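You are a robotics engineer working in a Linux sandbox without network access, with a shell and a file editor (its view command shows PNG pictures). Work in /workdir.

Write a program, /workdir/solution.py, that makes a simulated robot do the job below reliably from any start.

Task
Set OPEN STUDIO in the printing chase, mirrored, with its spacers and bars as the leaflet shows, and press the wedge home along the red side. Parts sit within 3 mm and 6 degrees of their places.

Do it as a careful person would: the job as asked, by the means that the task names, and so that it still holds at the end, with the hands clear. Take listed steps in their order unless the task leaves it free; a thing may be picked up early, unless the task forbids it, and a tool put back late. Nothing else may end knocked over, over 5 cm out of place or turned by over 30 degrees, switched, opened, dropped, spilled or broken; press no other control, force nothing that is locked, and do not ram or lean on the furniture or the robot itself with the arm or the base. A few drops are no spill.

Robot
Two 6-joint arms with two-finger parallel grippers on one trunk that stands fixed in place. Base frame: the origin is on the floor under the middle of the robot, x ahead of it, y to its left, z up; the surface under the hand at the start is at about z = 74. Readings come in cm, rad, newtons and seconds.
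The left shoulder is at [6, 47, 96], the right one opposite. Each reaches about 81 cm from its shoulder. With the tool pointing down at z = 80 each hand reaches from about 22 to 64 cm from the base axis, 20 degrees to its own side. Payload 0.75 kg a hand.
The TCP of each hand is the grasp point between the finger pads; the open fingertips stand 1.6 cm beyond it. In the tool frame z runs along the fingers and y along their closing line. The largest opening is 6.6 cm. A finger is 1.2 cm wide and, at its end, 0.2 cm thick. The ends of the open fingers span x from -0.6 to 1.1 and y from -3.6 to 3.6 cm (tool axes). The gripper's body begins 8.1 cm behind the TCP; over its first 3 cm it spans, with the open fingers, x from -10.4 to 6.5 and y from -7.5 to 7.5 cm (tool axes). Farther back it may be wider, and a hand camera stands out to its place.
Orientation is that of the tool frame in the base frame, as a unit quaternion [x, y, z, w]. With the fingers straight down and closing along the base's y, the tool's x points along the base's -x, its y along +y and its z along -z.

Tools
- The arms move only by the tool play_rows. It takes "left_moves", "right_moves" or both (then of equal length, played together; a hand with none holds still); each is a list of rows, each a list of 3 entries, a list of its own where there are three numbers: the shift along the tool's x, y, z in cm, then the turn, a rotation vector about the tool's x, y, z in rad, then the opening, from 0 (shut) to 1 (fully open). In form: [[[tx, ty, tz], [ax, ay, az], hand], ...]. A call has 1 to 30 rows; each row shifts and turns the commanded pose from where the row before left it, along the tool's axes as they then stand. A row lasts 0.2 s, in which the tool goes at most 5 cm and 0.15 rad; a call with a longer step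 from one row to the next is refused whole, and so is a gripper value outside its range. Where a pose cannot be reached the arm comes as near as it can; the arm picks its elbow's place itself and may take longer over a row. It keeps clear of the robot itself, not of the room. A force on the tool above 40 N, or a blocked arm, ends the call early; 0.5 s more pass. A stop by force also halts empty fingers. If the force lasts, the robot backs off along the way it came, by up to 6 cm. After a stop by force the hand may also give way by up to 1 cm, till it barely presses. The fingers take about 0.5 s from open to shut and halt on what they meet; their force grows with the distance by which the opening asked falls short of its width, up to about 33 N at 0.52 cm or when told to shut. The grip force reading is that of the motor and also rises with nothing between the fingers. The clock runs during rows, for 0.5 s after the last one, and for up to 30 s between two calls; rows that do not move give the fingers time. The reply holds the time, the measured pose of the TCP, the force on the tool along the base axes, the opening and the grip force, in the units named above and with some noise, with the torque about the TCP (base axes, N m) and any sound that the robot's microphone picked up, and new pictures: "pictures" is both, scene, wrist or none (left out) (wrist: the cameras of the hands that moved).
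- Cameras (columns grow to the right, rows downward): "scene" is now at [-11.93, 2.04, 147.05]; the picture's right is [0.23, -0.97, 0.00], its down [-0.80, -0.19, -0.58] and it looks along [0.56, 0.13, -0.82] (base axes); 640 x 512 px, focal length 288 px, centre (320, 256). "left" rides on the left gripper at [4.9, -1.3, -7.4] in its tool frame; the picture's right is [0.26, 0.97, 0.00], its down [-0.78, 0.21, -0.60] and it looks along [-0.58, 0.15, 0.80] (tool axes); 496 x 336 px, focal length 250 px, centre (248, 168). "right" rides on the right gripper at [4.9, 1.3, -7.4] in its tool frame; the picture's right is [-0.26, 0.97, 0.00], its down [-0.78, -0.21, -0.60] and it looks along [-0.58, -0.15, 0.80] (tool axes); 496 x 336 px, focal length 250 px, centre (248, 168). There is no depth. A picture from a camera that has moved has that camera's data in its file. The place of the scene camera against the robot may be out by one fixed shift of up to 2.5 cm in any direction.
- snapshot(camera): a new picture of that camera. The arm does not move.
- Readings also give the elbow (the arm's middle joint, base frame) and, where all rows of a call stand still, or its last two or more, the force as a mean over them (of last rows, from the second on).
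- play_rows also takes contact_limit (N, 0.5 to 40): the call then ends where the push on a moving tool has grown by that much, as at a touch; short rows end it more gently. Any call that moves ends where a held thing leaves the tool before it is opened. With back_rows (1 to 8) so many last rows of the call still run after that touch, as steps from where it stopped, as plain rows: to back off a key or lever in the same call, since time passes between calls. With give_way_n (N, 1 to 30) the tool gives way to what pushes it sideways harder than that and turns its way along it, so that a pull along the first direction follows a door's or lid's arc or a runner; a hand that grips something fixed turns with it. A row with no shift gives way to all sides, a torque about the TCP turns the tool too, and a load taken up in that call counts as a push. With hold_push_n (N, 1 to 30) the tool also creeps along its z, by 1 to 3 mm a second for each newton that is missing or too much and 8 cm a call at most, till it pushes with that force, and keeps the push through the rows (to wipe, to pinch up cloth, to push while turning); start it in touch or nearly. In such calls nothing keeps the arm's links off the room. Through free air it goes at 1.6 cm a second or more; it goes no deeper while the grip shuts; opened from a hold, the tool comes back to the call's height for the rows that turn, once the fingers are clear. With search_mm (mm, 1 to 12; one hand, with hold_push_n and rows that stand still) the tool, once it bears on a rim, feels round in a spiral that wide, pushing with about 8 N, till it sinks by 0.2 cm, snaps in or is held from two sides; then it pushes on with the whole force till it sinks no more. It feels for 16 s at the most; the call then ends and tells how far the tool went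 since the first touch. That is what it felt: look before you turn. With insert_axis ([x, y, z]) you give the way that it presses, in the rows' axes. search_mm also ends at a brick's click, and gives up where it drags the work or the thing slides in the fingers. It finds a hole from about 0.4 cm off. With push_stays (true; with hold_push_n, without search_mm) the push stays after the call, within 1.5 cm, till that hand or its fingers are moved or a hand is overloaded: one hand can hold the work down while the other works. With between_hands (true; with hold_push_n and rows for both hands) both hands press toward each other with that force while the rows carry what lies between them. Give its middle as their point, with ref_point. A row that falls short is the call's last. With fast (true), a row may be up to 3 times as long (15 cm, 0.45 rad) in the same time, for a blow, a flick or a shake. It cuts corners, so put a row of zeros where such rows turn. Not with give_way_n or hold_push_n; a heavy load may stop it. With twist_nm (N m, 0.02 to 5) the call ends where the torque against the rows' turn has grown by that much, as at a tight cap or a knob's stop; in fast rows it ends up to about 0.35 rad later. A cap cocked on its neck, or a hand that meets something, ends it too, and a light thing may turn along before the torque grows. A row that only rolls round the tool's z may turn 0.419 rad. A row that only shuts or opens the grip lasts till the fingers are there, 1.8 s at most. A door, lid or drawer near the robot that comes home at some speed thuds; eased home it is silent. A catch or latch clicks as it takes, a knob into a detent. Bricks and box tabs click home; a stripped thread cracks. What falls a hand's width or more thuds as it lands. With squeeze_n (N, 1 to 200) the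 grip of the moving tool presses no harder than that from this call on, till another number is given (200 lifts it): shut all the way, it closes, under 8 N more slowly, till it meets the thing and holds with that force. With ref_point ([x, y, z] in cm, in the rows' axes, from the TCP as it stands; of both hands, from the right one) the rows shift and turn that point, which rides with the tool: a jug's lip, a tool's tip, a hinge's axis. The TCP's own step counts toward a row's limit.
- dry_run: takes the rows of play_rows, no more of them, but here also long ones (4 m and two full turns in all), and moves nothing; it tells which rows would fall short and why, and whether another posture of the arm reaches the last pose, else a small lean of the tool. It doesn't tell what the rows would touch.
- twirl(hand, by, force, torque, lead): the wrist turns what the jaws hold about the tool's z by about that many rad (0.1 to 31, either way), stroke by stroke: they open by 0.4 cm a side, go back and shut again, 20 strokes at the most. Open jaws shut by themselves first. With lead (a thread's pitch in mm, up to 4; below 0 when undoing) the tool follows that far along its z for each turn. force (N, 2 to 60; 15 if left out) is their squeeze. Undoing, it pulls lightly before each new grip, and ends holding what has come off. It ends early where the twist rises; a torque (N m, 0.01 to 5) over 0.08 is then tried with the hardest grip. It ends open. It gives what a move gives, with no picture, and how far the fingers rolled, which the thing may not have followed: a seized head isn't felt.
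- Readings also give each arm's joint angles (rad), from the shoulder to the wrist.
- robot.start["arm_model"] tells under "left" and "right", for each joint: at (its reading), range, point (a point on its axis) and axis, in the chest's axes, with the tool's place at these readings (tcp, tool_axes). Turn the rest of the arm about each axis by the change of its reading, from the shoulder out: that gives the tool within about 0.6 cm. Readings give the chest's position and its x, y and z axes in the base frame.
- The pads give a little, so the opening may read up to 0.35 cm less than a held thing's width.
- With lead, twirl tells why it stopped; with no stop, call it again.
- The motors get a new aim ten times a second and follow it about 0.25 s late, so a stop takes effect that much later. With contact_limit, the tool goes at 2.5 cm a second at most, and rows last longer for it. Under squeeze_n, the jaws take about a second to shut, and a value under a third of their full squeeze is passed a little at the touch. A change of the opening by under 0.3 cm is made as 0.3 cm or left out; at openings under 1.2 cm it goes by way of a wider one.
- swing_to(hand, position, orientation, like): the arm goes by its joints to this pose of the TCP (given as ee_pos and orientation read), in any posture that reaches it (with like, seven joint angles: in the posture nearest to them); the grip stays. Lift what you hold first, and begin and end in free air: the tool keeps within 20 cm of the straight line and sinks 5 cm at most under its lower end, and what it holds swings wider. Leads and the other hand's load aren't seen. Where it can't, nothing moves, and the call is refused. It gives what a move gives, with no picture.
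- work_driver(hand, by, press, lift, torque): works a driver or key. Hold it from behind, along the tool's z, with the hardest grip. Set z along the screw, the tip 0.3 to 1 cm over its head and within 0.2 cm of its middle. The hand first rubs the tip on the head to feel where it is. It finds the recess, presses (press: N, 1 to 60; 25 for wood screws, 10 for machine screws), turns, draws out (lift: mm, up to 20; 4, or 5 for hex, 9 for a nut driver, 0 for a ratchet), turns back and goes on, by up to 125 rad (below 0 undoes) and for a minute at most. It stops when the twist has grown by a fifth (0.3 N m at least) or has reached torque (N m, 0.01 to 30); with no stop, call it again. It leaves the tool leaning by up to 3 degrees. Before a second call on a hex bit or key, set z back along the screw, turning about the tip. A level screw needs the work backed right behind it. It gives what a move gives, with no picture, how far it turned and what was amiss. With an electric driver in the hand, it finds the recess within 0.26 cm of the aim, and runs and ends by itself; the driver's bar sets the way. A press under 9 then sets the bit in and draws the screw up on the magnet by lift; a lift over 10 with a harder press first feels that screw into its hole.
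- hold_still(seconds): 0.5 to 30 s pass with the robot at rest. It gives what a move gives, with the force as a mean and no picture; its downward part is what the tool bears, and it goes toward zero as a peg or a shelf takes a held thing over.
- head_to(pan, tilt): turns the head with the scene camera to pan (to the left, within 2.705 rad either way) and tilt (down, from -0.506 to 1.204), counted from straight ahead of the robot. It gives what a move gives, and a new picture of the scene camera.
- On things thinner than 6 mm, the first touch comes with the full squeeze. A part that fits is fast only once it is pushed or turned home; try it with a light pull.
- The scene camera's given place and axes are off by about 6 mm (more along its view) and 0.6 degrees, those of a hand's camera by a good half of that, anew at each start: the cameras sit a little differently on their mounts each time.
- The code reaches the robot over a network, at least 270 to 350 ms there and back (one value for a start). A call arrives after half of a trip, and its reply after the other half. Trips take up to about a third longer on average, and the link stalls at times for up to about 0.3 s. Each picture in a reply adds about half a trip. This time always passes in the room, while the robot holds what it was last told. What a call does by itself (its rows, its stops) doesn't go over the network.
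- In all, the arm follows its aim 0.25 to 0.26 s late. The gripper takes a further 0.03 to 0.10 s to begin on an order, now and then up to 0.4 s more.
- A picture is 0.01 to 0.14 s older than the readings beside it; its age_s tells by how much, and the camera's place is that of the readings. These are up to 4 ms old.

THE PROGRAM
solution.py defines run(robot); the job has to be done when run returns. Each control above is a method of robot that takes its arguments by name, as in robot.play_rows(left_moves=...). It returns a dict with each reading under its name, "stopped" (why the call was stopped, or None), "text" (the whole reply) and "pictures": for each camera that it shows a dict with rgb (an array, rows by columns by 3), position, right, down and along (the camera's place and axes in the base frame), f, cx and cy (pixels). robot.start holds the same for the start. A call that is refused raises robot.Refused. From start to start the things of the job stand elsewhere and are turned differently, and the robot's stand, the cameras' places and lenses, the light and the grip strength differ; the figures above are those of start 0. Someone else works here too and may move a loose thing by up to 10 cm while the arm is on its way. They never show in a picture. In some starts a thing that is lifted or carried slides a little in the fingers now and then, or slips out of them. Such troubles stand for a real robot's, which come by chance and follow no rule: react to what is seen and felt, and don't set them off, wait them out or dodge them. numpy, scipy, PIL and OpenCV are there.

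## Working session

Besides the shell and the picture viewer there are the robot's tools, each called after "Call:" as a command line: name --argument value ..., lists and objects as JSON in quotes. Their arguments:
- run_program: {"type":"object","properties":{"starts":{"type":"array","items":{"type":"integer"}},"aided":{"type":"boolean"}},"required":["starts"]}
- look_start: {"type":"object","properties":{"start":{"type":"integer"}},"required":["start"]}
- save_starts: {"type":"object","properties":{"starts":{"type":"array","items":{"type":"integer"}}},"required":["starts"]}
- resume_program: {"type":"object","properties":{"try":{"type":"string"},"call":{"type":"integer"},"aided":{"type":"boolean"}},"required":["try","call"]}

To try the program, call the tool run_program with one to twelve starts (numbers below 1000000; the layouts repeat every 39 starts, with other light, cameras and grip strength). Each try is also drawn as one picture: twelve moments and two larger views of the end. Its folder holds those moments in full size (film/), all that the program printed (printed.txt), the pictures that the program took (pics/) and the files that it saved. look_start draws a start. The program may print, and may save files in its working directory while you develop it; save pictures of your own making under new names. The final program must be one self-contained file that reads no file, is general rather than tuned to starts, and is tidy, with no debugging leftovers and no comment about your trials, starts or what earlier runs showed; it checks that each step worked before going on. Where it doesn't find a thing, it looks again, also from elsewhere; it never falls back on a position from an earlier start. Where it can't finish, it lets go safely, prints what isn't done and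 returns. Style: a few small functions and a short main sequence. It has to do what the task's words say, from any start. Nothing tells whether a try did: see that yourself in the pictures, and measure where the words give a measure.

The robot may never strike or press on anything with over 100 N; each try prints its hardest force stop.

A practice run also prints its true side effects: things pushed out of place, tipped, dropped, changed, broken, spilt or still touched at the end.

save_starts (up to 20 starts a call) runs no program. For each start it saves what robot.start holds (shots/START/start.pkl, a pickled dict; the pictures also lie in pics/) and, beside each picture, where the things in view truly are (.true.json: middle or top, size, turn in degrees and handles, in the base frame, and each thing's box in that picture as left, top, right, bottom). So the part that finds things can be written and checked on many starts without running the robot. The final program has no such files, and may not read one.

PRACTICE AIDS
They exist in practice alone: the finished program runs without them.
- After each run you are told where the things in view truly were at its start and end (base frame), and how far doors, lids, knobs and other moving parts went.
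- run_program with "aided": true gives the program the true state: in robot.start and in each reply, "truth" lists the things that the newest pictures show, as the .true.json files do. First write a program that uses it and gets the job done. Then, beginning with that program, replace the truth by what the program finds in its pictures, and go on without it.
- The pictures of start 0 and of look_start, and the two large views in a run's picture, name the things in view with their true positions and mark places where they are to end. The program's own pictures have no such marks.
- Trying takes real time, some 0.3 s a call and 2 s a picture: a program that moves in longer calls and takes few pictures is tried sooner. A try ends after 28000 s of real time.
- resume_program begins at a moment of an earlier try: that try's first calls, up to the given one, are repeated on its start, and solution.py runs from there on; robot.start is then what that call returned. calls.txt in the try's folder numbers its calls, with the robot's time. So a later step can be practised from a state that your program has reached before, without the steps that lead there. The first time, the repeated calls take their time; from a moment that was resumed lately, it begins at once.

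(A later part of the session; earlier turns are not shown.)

```bash
cd /workdir && ls -la && cat xlib.py
```

```text
total 136
drwxr-xr-x  7 agent agent  4096 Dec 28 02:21 .
drwxr-xr-x 22 root  root   4096 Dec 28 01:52 ..
-rw-r--r--  1 agent agent   449 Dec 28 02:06 an1.py
-rw-r--r--  1 agent agent   920 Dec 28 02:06 an2.py
-rw-r--r--  1 agent agent   476 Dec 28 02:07 an3.py
-rw-r--r--  1 agent agent   395 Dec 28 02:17 an4.py
-rw-r--r--  1 agent agent  1466 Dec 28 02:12 an5.py
-rw-r--r--  1 agent agent  2629 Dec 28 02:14 an6.py
-rw-r--r--  1 agent agent  2249 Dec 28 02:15 an7.py
-rw-r--r--  1 agent agent  2616 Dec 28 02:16 an8.py
-rw-r--r--  1 agent agent  1270 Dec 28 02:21 an9.py
-rw-r--r--  1 agent agent  1333 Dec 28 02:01 camerr.py
-rw-r--r--  1 agent agent  1041 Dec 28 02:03 e2.py
-rw-r--r--  1 agent agent  1605 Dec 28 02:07 e3.py
-rw-r--r--  1 agent agent   809 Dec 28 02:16 e4.py
-rw-r--r--  1 agent agent  1206 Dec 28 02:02 kin0.py
-rw-r--r--  1 agent agent   717 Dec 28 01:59 mont.py
-rw-r--r--  1 agent agent   426 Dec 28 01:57 montage.py
-rw-r--r--  1 agent agent 12181 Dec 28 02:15 o1.txt
-rw-r--r--  1 agent agent  6071 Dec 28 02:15 o2.txt
drwxr-xr-x  2 agent agent  4096 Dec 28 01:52 pics
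drwxr-xr-x  9 agent agent  4096 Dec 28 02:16 runs
drwxr-xr-x 41 agent agent  4096 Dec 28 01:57 shots
-rw-r--r--  1 agent agent  3784 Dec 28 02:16 solution.py
drwxr-xr-x  3 agent agent  4096 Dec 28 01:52 start0
-rw-r--r--  1 agent agent   803 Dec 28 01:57 tab.py
drwxr-xr-x  2 agent agent  4096 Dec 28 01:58 v
-rw-r--r--  1 agent agent  6791 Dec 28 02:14 vis0.py
-rw-r--r--  1 agent agent  2975 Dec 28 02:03 xlib.py
import numpy as np, pickle
from scipy.spatial.transform import Rotation as Rot
np.set_printoptions(precision=2,suppress=True,linewidth=200)
LOG=[]
def rot(v): return Rot.from_rotvec(v).as_matrix()
def rx(a): return rot([a,0,0])
def ry(a): return rot([0,a,0])
def rz(a): return rot([0,0,a])
def logr(R): return Rot.from_matrix(R).as_rotvec()
DOWN=np.diag([-1.,1,-1])
SIGN={'left':-1,'right':1}
UP=np.array([5.955,0,30.]);FORE=30.;HAND=19.98
def shoulder(h): return np.array([6.,-47*SIGN[h],96.])
def fk(h,q):
    s=SIGN[h];R=rz(s*q[0])@ry(q[1]);p=shoulder(h)+R@UP
    R=R@ry(q[2]);p=p+FORE*R[:,2];R=R@rz(s*q[3])@ry(q[4])@rz(s*q[5])
    return p+HAND*R[:,2],R
def ik(h,p,R):
    s=SIGN[h];w=p-HAND*R[:,2]-shoulder(h);a=np.arctan2(w[1],w[0]);r=np.hypot(w[0],w[1]);d=np.linalg.norm(w)
    U=np.linalg.norm(UP);b=np.arctan2(UP[0],UP[2])
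    c=(d*d-U*U-FORE**2)/(2*U*FORE)
    if c>0.995: return None
    e=np.arccos(c);q2=np.arctan2(r,w[2])-np.arctan2(FORE*np.sin(e),U+FORE*np.cos(e))-b;q3=e+b
    M=(rz(a)@ry(q2+q3)).T@R
    return np.array([s*a,q2,q3,s*np.arctan2(M[1,2],M[0,2]),np.arccos(M[2,2]),s*np.arctan2(M[2,1],-M[2,0])])
def ori(yaw=0,fwd=0,left=0):
    return rot(np.radians([left,-fwd,0]))@rz(np.radians(yaw))@DOWN
def reading(r,h): return np.array(r[h+'_ee_pos']),Rot.from_quat(r[h+'_orientation']).as_matrix()
def joints(r,h): return np.delete(r[h+'_joint angles'],2)
class Arm:
    def __init__(s,robot,h):
        s.robot=robot;s.h=h;s.p,s.R=reading(robot.start,h);s.g=1.0;s.r=robot.start;s.o=np.zeros(3)
    def play(s,path,g=None,still=0,tag=None,**kw):
        if g is not None: s.g=g
        rows=[]
        for p,R in path:
            rows.append([(s.R.T@(p-s.p)).tolist(),logr(s.R.T@R).tolist(),s.g]);s.p,s.R=p,R
        rows+=[[[0,0,0],[0,0,0],s.g]]*still
        while len(rows)>30:
            s.robot.play_rows(**{s.h+'_moves':rows[:25]});rows=rows[25:]
        r=s.robot.play_rows(**{s.h+'_moves':rows},**kw)
        r['cmd']=(s.h,s.p,s.R,s.g);r['tag']=tag;s.r=r;LOG.append(r)
        if r['stopped'] or any('reach' in k for k in r): print('!!',r['stopped'],[(k,r[k]) for k in r if 'reach' in k])
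        return r
    def go(s,p,o,g=None,still=2,step=3,**kw):
        p=np.array(p,float);o=np.array(o,float);R=ori(*o)
        q=ik(s.h,p,R)
        if q is None or abs(q[5])>3.03: print('unreachable',p,o,q);return
        n=int(max(1,np.ceil(np.linalg.norm(p-s.p)/step),np.ceil((abs(o-s.o).sum()+1.5)/8)))
        w0=s.p-HAND*s.R[:,2];w1=p-HAND*R[:,2];path=[]
        for t in np.arange(1,n+1)/n:
            Rt=ori(*(s.o+(o-s.o)*t));pt=w0+(w1-w0)*t+HAND*Rt[:,2];pt[2]=s.p[2]+(p[2]-s.p[2])*t
            path.append((pt,Rt))
        s.o=o
        return s.play(path,g,still,**kw)
    def look(s,target,dist,o,**kw):
        R=ori(*o);sg=SIGN[s.h]
        cam=np.array([4.86,1.29*sg,-7.39]);al=np.array([-.577,-.152*sg,.803])
        return s.go(np.array(target)-R@(cam+al*dist),o,pictures='wrist',**kw)
def save(): pickle.dump(LOG,open('log.pkl','wb'))
```

```bash
cd /workdir && cat vis0.py
```

```text
import numpy as np, cv2, itertools
from xlib import rot,rx,ry,rz,logr
def pose(R=np.eye(3),p=(0,0,0)):
    T=np.eye(4);T[:3,:3]=R;T[:3,3]=p;return T
def move(T,X): return X@T[:3,:3].T+T[:3,3]
inv=np.linalg.inv
def glyphs(b=1.59,m=.06,t=.66,h=.62):
    def rect(x0,y0,x1,y1): return [(x0,y0),(x0,y1),(x1,y1),(x1,y0)]
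    G={}
    a=1.35-m;c=.45
    G['O']=[[(-a+c,-b),(a-c,-b),(a,-b+c),(a,b-c),(a-c,b),(-a+c,b),(-a,b-c),(-a,-b+c)],rect(-a+t,-b+h,a-t,b-h)]
    a=1.3-m;c=.6
    G['D']=[[(-a+c,-b),(a,-b),(a,b),(-a+c,b),(-a,b-c),(-a,-b+c)],rect(-a+t,-b+h,a-t,b-h)]
    a=1.2-m;c=.4;y=-.42
    G['P']=[[(a-t,-b),(a,-b),(a,b),(-a+c,b),(-a,b-c),(-a,y+c),(-a+c,y),(a-t,y)],rect(-a+t,y+h,a-t,b-h)]
    a=1.05-m
    G['E']=[[(-a,-b),(a,-b),(a,b),(-a,b),(-a,b-h),(a-t,b-h),(a-t,h/2),(-a+.35,h/2),(-a+.35,-h/2),(a-t,-h/2),(a-t,-b+h),(-a,-b+h)]]
    a=1.4-m
    G['N']=[[(-a,-b),(-a+.76,-b),(a-t,.55),(a-t,-b),(a,-b),(a,b),(a-.76,b),(-a+t,-.55),(-a+t,b),(-a,b)]]
    a=1.1-m;c=.4
    s=[(-a+c,-b),(a-c,-b),(a,-b+c),(a,-.68),(a-t,-.68),(a-t,-b+h),(-a+t,-b+h),(-a+t,-h/2),(a-c,-h/2),(a,-h/2+c),(a,b-c)]
    G['S']=[s+[(-x,-y) for x,y in s]]
    G['S']=[[p for i,p in enumerate(G['S'][0])]]
    G['S']=[s+[(a-c,b),(-a+c,b),(-a,b-c),(-a,.68),(-a+t,.68),(-a+t,b-h),(a-t,b-h),(a-t,h/2),(-a+c,h/2),(-a,h/2-c),(-a,-b+c)]]
    a=1.15-m
    G['T']=[[(-t/2,-b),(t/2,-b),(t/2,b-h),(a,b-h),(a,b),(-a,b),(-a,b-h),(-t/2,b-h)]]
    a=1.25-m;c=.45
    G['U']=[[(-a+c,-b),(a-c,-b),(a,-b+c),(a,b),(a-t,b),(a-t,-b+h),(-a+t,-b+h),(-a+t,b),(-a,b),(-a,-b+c)]]
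    a=.65-m;s=.45
    G['I']=[[(-a,-b),(a,-b),(a,-b+s),(t/2,-b+s),(t/2,b-s),(a,b-s),(a,b),(-a,b),(-a,b-s),(-t/2,b-s),(-t/2,-b+s),(-a,-b+s)]]
    return G
WID=dict(O=2.7,D=2.6,P=2.4,E=2.1,N=2.8,S=2.2,T=2.3,U=2.5,I=1.3)
def box_edges(lo,hi):
    E=[];I=np.eye(3)
    for k in range(3):
        i,j=(k+1)%3,(k+2)%3
        for si,sj in itertools.product((-1,1),repeat=2):
            a=np.array(lo,float);a[i]=hi[i] if si>0 else lo[i];a[j]=hi[j] if sj>0 else lo[j]
            b=a.copy();b[k]=hi[k]
            E.append((a,b,si*I[i],sj*I[j],0))
    return E
def loop_edges(P,z,pol=0,n2=None):
    E=[];Z=np.array([0,0,1.])
    for p,q in zip(P,P[1:]+P[:1]): E.append((np.array([*p,z]),np.array([*q,z]),Z,Z,pol))
    return E
class Shape:
    def __init__(s,edges,boxes):
        s.A,s.B,s.N1,s.N2,s.pol=[np.array(x,float) for x in zip(*edges)];s.boxes=np.array(boxes,float)
def letter(k,G):
    w=WID[k]/2;lo,hi=[-w,-1.7,-1.15],[w,1.7,.97]
    return Shape(box_edges(lo,hi)+sum((loop_edges(P,1.15,1) for P in G[k]),[]),[(lo,hi)])
def block(size):
    h=np.array(size)/2;return Shape(box_edges(-h,h),[(-h,h)])
def chase(W=8.15,D=7.15,w=6.95,d=5.95,c=.25,f=-.5,zc=.45):
    R=lambda a,b:[(-a,-b),(a,-b),(a,b),(-a,b)]
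    E=box_edges([-W,-D,-.8],[W,D,.8])+loop_edges(R(w+c,d+c),.8)+loop_edges(R(w,d),zc)+loop_edges(R(w,d),f)
    return Shape(E,[([-W,-D,-.8],[W,D,f]),([-W,-D,f],[-w,D,zc]),([w,-D,f],[W,D,zc]),([-W,-D,f],[W,-d,zc]),([-W,d,f],[W,D,zc]),
      ([-W,-D,f],[-w-c,D,.8]),([w+c,-D,f],[W,D,.8]),([-W,-D,f],[W,-d-c,.8]),([-W,d+c,f],[W,D,.8])])
G=glyphs()
SH={k:letter(k,G) for k in G};SH.update(spacer=block([1.8,3.4,1.7]),bar=block([13.6,1.7,1.7]),wedge=block([13.6,1.4,2.7]),chase=chase())
def kind(name):
    w=name.split();return w[1].upper() if w[0]=='letter' else w[-1]
class View:
    def __init__(s,p,width=None,h=None):
        s.rgb=p['rgb'];s.im=cv2.GaussianBlur(p['rgb'].astype(np.float32),(0,0),.6);s.f=p['f'];s.c=np.array([p['cx'],p['cy']])-.5
        U,_,V=np.linalg.svd(np.array([p['right'],p['down'],p['along']]).T)
        s.T=pose(U@V,p['position']);s.H,s.W=s.rgb.shape[:2]
        s.free=np.ones((s.H,s.W),np.uint8)
        if width is not None:
            sg=-1 if h=='left' else 1
            C=np.array([4.86,1.29*sg,-7.39]);Rc=np.array([[-.257*sg,.966,0],[-.776,-.206*sg,-.597],[-.577,-.153*sg,.802]]).T
            for side in (-1,1):
                for H in ([(x,y,1.7) for x in (-.2,.7) for y in (0,.25)]+[(x,y,-5.5) for x in (-1.4,2.2) for y in (0,2.6)],[(x,y,z) for x in (-1.4,2.5) for y in (.6,2.6) for z in (-4,-6)]):
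                    X=np.array(H);X[:,1]=side*(X[:,1]+width/2);Y=(X-C)@Rc
                    u=Y[:,:2]/np.maximum(Y[:,2:],.3)*s.f+s.c
                    cv2.fillConvexPoly(s.free,cv2.convexHull(u.astype(np.int32)),0)
            s.free=cv2.erode(s.free,np.ones((21,21),np.uint8))
    def proj(s,X):
        Y=(X-s.T[:3,3])@s.T[:3,:3];return Y[...,:2]/np.maximum(Y[...,2:],.1)*s.f+s.c
    def sample(s,u,im=None):
        u=u.astype(np.float32).reshape(len(u),-1,2)
        return cv2.remap(s.im if im is None else im,u[...,0],u[...,1],cv2.INTER_LINEAR,borderMode=cv2.BORDER_REPLICATE)
def hidden(eye,X,scene):
    out=np.zeros(len(X),bool)
    for sh,T in scene:
        Ti=inv(T);o=move(Ti,eye);d=move(Ti,X)-o;d[abs(d)<1e-9]=1e-9
        for lo,hi in sh.boxes:
            t0,t1=(lo+.02-o)/d,(hi-.02-o)/d
            a,b=np.minimum(t0,t1).max(1),np.maximum(t0,t1).min(1)
            out|=(a<b)&(a<1)&(b>0)
    return out
def points(v,sh,T,scene,gap=5):
    A,B=move(T,sh.A),move(T,sh.B);eye=v.T[:3,3];e=eye-A
    vis=(np.sum(sh.N1@T[:3,:3].T*e,1)>0)|(np.sum(sh.N2@T[:3,:3].T*e,1)>0)
    l=np.minimum(np.linalg.norm(v.proj(A)-v.proj(B),axis=1),600)
    n=np.where(vis&(l>3.5),np.maximum(1,(l-2)//gap),0).astype(int)
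    idx=np.repeat(np.arange(len(n)),n);t=((np.arange(len(idx))-np.repeat(np.cumsum(n)-n,n)+1)/(n[idx]+1))[:,None]
    X=A[idx]*(1-t)+B[idx]*t;u=v.proj(X)
    ok=(u>4).all(1)&(u<[v.W-5,v.H-5]).all(1)&((X-eye)@v.T[:3,2]>2)
    ok[ok]=v.free[u[ok,1].astype(int),u[ok,0].astype(int)]>0
    ok[ok]=~hidden(eye,X[ok],scene)
    return X[ok],(B-A)[idx[ok]],idx[ok]
def normals(v,X,D):
    u=v.proj(X);t=v.proj(X+.01*D)-u;t/=np.linalg.norm(t,axis=1)[:,None]+1e-12
    return u,t,np.c_[t[:,1],-t[:,0]]
def measure(v,X,D,pol,R):
    u,t,n=normals(v,X,D);k=np.arange(-R-2,R+2.1,.5)
    P=sum(v.sample(u[:,None]+k[:,None]*n[:,None]+j*t[:,None]) for j in (-1.5,0,1.5))/3
    g=P[:,2:]-P[:,:-2];m=np.linalg.norm(g,axis=2);k=k[1:-1]
    m[(g.sum(2)*pol[:,None])<0]=0
    s=m/(np.linalg.norm(P[:,1:-1],axis=2)+40)
    a,b,c=m[:,:-2],m[:,1:-1],m[:,2:]
    off=k[1:-1]+.25*(a-c)/np.minimum(a-2*b+c,-1e-6)
    q=np.where((b>a)&(b>=c),np.clip(s[:,1:-1]/.08,0,1),0);q[q<.2]=0
    w=q*np.exp(-.5*(np.where(q>0,off,0)/(.6*R))**2);j=w.argmax(1);i=np.arange(len(X))
    return u,n,np.where(q[i,j]>0,off[i,j],0),q[i,j]
def jac(v,X,n,c):
    Y=(X-v.T[:3,3])@v.T[:3,:3];z=Y[:,2]
    g=np.c_[n,-(n*Y[:,:2]).sum(1)/z]*(v.f/z)[:,None]@v.T[:3,:3].T
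    return np.c_[g,np.cross(X-c,g)]
def draw(v,scene,sc=2):
    im=cv2.resize(v.rgb,None,fx=sc,fy=sc,interpolation=cv2.INTER_CUBIC)
    for sh,T in scene:
        X,D,i=points(v,sh,T,scene,3)
        for u in (v.proj(X)+.5)*sc: im[int(u[1]),int(u[0])]=(0,255,255)
    return im
```

```bash
cd /workdir && cat an6.py an7.py an9.py; cat tab.py; cat mont.py; ls runs runs/005_start0 | head -60
```

```text
from vis0 import *
import pickle,sys
from xlib import reading,joints
np.set_printoptions(precision=2,suppress=True,linewidth=200)
def scene_of(T): return [(SH[kind(t['name'])],pose(rz(np.radians(t['yaw'])),t['centre'])) for t in T if t['tilt']==0 and kind(t['name']) in SH]
def allpts(v,scene,gap=5):
    o=[points(v,sh,T,scene,gap) for sh,T in scene]
    return np.vstack([x[0] for x in o]),np.vstack([x[1] for x in o]),np.concatenate([sh.pol[x[2]] for x,(sh,T) in zip(o,scene)]),np.concatenate([np.c_[np.full(len(x[2]),k),x[2]] for k,x in enumerate(o)])
def fitcam(v,scene,Rs=(8,6,4,3,2,2,2)):
    for R in Rs:
        X,D,pol,ids=allpts(v,scene)
        if len(X)<60: return 0,None
        u,n,d,q=measure(v,X,D,pol,R);c=X.mean(0);J=jac(v,X,n,c);x=np.zeros(6)
        for it in range(4):
            w=q/(1+((d-J@x)/(R/3 if R>2 else .5))**2)
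            Hh=J.T@(J*w[:,None]);x=np.linalg.solve(Hh+np.diag([1,1,1,400,400,400]),J.T@(w*d))
        M=pose(rot(x[3:]),c+x[:3]-rot(x[3:])@c);v.T=inv(M)@v.T
    return np.mean(q*(abs(d)<1)),len(X)
if __name__=='__main__':
  out={}
  for run in sys.argv[1:]:
    L=pickle.load(open(f'runs/{run}/log.pkl','rb'));scene=scene_of(L[0]['truth']);res=[]
    rng=np.random.default_rng(0)
    for i,r in enumerate(L[1:],1):
        h=r['cmd'][0]
        if h not in r.get('pictures',{}) or r[h+'_width']<6: continue
        v=View(r['pictures'][h],r[h+'_width'],h);T0=v.T.copy();tcp=np.array(r[h+'_ee_pos']);cands=[]
        X,D,pol,ids=allpts(v,scene,9)
        if len(X)<30: continue
        gx,gy=cv2.Sobel(v.im.mean(2),cv2.CV_32F,1,0),cv2.Sobel(v.im.mean(2),cv2.CV_32F,0,1);b=cv2.blur(v.im.mean(2),(5,5))+30
        maps=np.array([cv2.GaussianBlur(np.clip((gx*np.cos(a)+gy*np.sin(a))/b,0,1.),(0,0),1.5) for a in np.arange(12)*np.pi/6]);maps-=maps.mean(0)
        for k in range(1500):
            w=rng.normal(0,.045,3);v.T=pose(rot(w),tcp+rng.normal(0,.5,3)-rot(w)@tcp)@T0
            u,t,n=normals(v,X,D);o=np.round(np.arctan2(n[:,1],n[:,0])*6/np.pi).astype(int)%12
            x,y=np.clip(u[:,0],0,495).astype(int),np.clip(u[:,1],0,335).astype(int)
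            cands.append((np.where(pol>0,maps[o,y,x],np.maximum(maps[o,y,x],maps[(o+6)%12,y,x])).mean(),k,v.T))
        best=(0,0,None)
        for _,_,T in sorted(cands)[-4:]:
            v.T=T;s,n=fitcam(v,scene)
            if s>best[0]: best=(s,n,v.T)
        if best[2] is None: continue
        E=best[2]@inv(T0)
        print(run,i,h,r['tag'][0],'%.2f'%best[0],best[1],move(E,tcp)-tcp,np.degrees(logr(E[:3,:3])),joints(r,h))
        res.append((i,h,best[0],best[1],best[2]))
    pickle.dump(res,open(f'runs/{run}/cams.pkl','wb'))
from vis0 import *
import pickle,sys
from xlib import *
from scipy.optimize import least_squares
np.set_printoptions(precision=2,suppress=True,linewidth=200)
def frames(h,q):
    s=SIGN[h];p=shoulder(h);out=[];R=rz(s*q[0]);out.append((p,s*R[:,2]));out.append((p,R[:,1]));R=R@ry(q[1]);p=p+R@UP;out.append((p,R[:,1]))
    R=R@ry(q[2]);p=p+FORE*R[:,2];out.append((p,s*R[:,2]));R=R@rz(s*q[3]);out.append((p,R[:,1]));R=R@ry(q[4]);out.append((p,s*R[:,2]))
    return out,p+HAND*R[:,2]
def basis(h,q,R,model):
    F,t=frames(h,q);B=[]
    Jq=[np.r_[np.cross(a,t-p),a] for p,a in F]
    if 'q' in model: B+=Jq
    if 'm' in model: B+=[np.r_[R[:,i],0,0,0] for i in range(3)]+[np.r_[0,0,0,R[:,i]] for i in range(3)]
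    if 'b' in model: B+=list(np.eye(6))
    if 'g' in model:
        w=F[3][0];e=F[2][0];s=F[0][0]
        ms=[(s*.4+e*.6,.8,1),((e+w)/2,.9,2),(w*.6+t*.4,.9,4)]
        for j in (1,2,3,4):
            tau=sum(m*np.cross(c-F[j][0],[0,0,-1])@F[j][1] for c,m,k in ms if k>=j)/50
            B.append(Jq[j]*tau)
    if 's' in model: B+=[J*x for J,x in zip(Jq,q)]
    if 'h' in model: B+=[J*f(x) for J,x in zip(Jq,q) for f in (np.sin,np.cos)]
    return np.array(B).T
def data(run,h):
    L=pickle.load(open(f'runs/{run}/log.pkl','rb'));o=[]
    for i,hh,s,n,T in pickle.load(open(f'runs/{run}/cams.pkl','rb')):
        if hh!=h or s<(.65 if h=='left' else .5) or n<250: continue
        r=L[i];E=T@inv(View(r['pictures'][h]).T);p,R=reading(r,h)
        o.append((joints(r,h),R,np.r_[move(E,p)-p,logr(E[:3,:3])]))
    return o
if __name__=='__main__':
  for run in ['006_start0','006_start5','006_start24']:
    for h in ['left','right']:
        D=data(run,h);W=np.array([1,1,1,15,15,15])
        y=np.concatenate([e*W for q,R,e in D])
        for model in ['m','mb','qm','qmb','qmg','qms','qmgb','qmh']:
            A=np.vstack([basis(h,q,R,model)*W[:,None] for q,R,e in D])
            r=least_squares(lambda x:np.r_[A@x-y,x*.03],np.zeros(A.shape[1]),loss='soft_l1',f_scale=.05);e=r.fun[:len(y)].reshape(-1,6)/W
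            print(run,h,len(D),model,'%.3f cm %.2f deg'%(np.median(np.linalg.norm(e[:,:3],axis=1)),np.degrees(np.median(np.linalg.norm(e[:,3:],axis=1)))),*([np.degrees(r.x[:6]),r.x[6:9],np.degrees(r.x[9:])] if model=='qmg' else []))
from an8 import *
def wedge(t=.2,h=.7):
    P=[(-.7+t,-1.35),(.7-t,-1.35),(.7,-1.35+h),(.7,1.35),(-.7,1.35),(-.7,-1.35+h)];E=[]
    N=[np.array([0,q[1]-p[1],p[0]-q[0]]) for p,q in zip(P,P[1:]+P[:1])]
    for i,(p,q) in enumerate(zip(P,P[1:]+P[:1])):
        E.append(((-6.8,*p),(6.8,*p),N[i-1],N[i],0))
        for s in (-1,1): E.append(((6.8*s,*p),(6.8*s,*q),(s,0,0),N[i],0))
    return Shape(E,[((-6.8,-.5,-1.35),(6.8,.5,1.35)),((-6.8,-.7,-.6),(6.8,.7,1.35))])
SH['wedge']=wedge();SH['chase']=chase(c=.1,zc=.55,f=-.48)
data=load(['005_start0','006_start0','006_start5','006_start24']);adjust(data,SH,2)
res=residuals(data,SH,2)
for (k,e),(x,n,s) in res.items():
    if (k=='chase' and e>=12 or k=='wedge') and n>30: print(k,SH[k].A[e],SH[k].B[e],'->',x,n,'%.2f'%s)
for k in G:
    e=12;out=[]
    for P in G[k]:
        P=np.array(P);lines=[]
        for p,q in zip(P,np.roll(P,-1,0)):
            n=np.array([q[1]-p[1],p[0]-q[0]]);n/=np.linalg.norm(n);x=res.get((k,e),(np.zeros(3),))[0];e+=1
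            lines.append((n,n@(p+x[:2])))
        out.append([tuple(np.linalg.solve([a[0],b[0]],[a[1],b[1]]).round(2).tolist()) for a,b in zip(lines[-1:]+lines,lines)])
    print(k,str(out).replace(' ',''))
    print('   body',[res[k,e][0].round(2).tolist() for e in (6,7)])
import json,sys,pickle
for s in range(39):
    T={}
    for c in ['scene','left','right']:
        for t in json.load(open(f'shots/{s}/pics/000_{c}.true.json'))['things']:
            T[(t['name'],tuple(t['centre']))]=t
    d=pickle.load(open(f'shots/{s}/start.pkl','rb'))
    print('==',s,len(T),d['left_ee_pos'],d['right_ee_pos'],d['head pan, tilt'],d['chest position'], d['pictures']['scene']['f'],d['pictures']['left']['f'])
    out=[]
    for k,t in sorted(T.items()):
        n=t['name'].replace('letter ','').replace(' block','').replace('printing ','').replace('metal ','').replace('spacing ','').replace('locking ','')
        out.append(f"{n}({t['centre'][0]:.0f},{t['centre'][1]:.0f},{t['centre'][2]:.1f} y{t['yaw']:.0f}"+(f" T{t['tilt']}" if t['tilt'] else '')+")")
    print(' '.join(out))
import sys,cv2,numpy as np
# mont.py out cols scale [rot] files...
out=sys.argv[1];cols=int(sys.argv[2]);sc=float(sys.argv[3]);fs=sys.argv[4:]
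rot=fs[0]=='rot'
if rot: fs=fs[1:]
ims=[]
for f in fs:
    im=cv2.imread(f)
    if rot: im=im[::-1,::-1].copy()
    im=cv2.resize(im,None,fx=sc,fy=sc,interpolation=cv2.INTER_CUBIC if sc>1 else cv2.INTER_AREA)
    cv2.putText(im,f.split('/')[-1][:-4],(4,16),0,.55,(0,255,255),1)
    ims.append(im)
H=max(i.shape[0] for i in ims);W=max(i.shape[1] for i in ims)
ims=[cv2.copyMakeBorder(i,0,H-i.shape[0],0,W-i.shape[1],0) for i in ims]
while len(ims)%cols: ims.append(np.zeros_like(ims[0]))
cv2.imwrite(out,np.vstack([np.hstack(ims[i:i+cols]) for i in range(0,len(ims),cols)]))
runs:
003_start8
004_start0
005_start0
006_start0
006_start24
006_start5
007_start0

runs/005_start0:
calls.txt
cams.pkl
film
film.png
log.pkl
pics
printed.txt
solution.py
```

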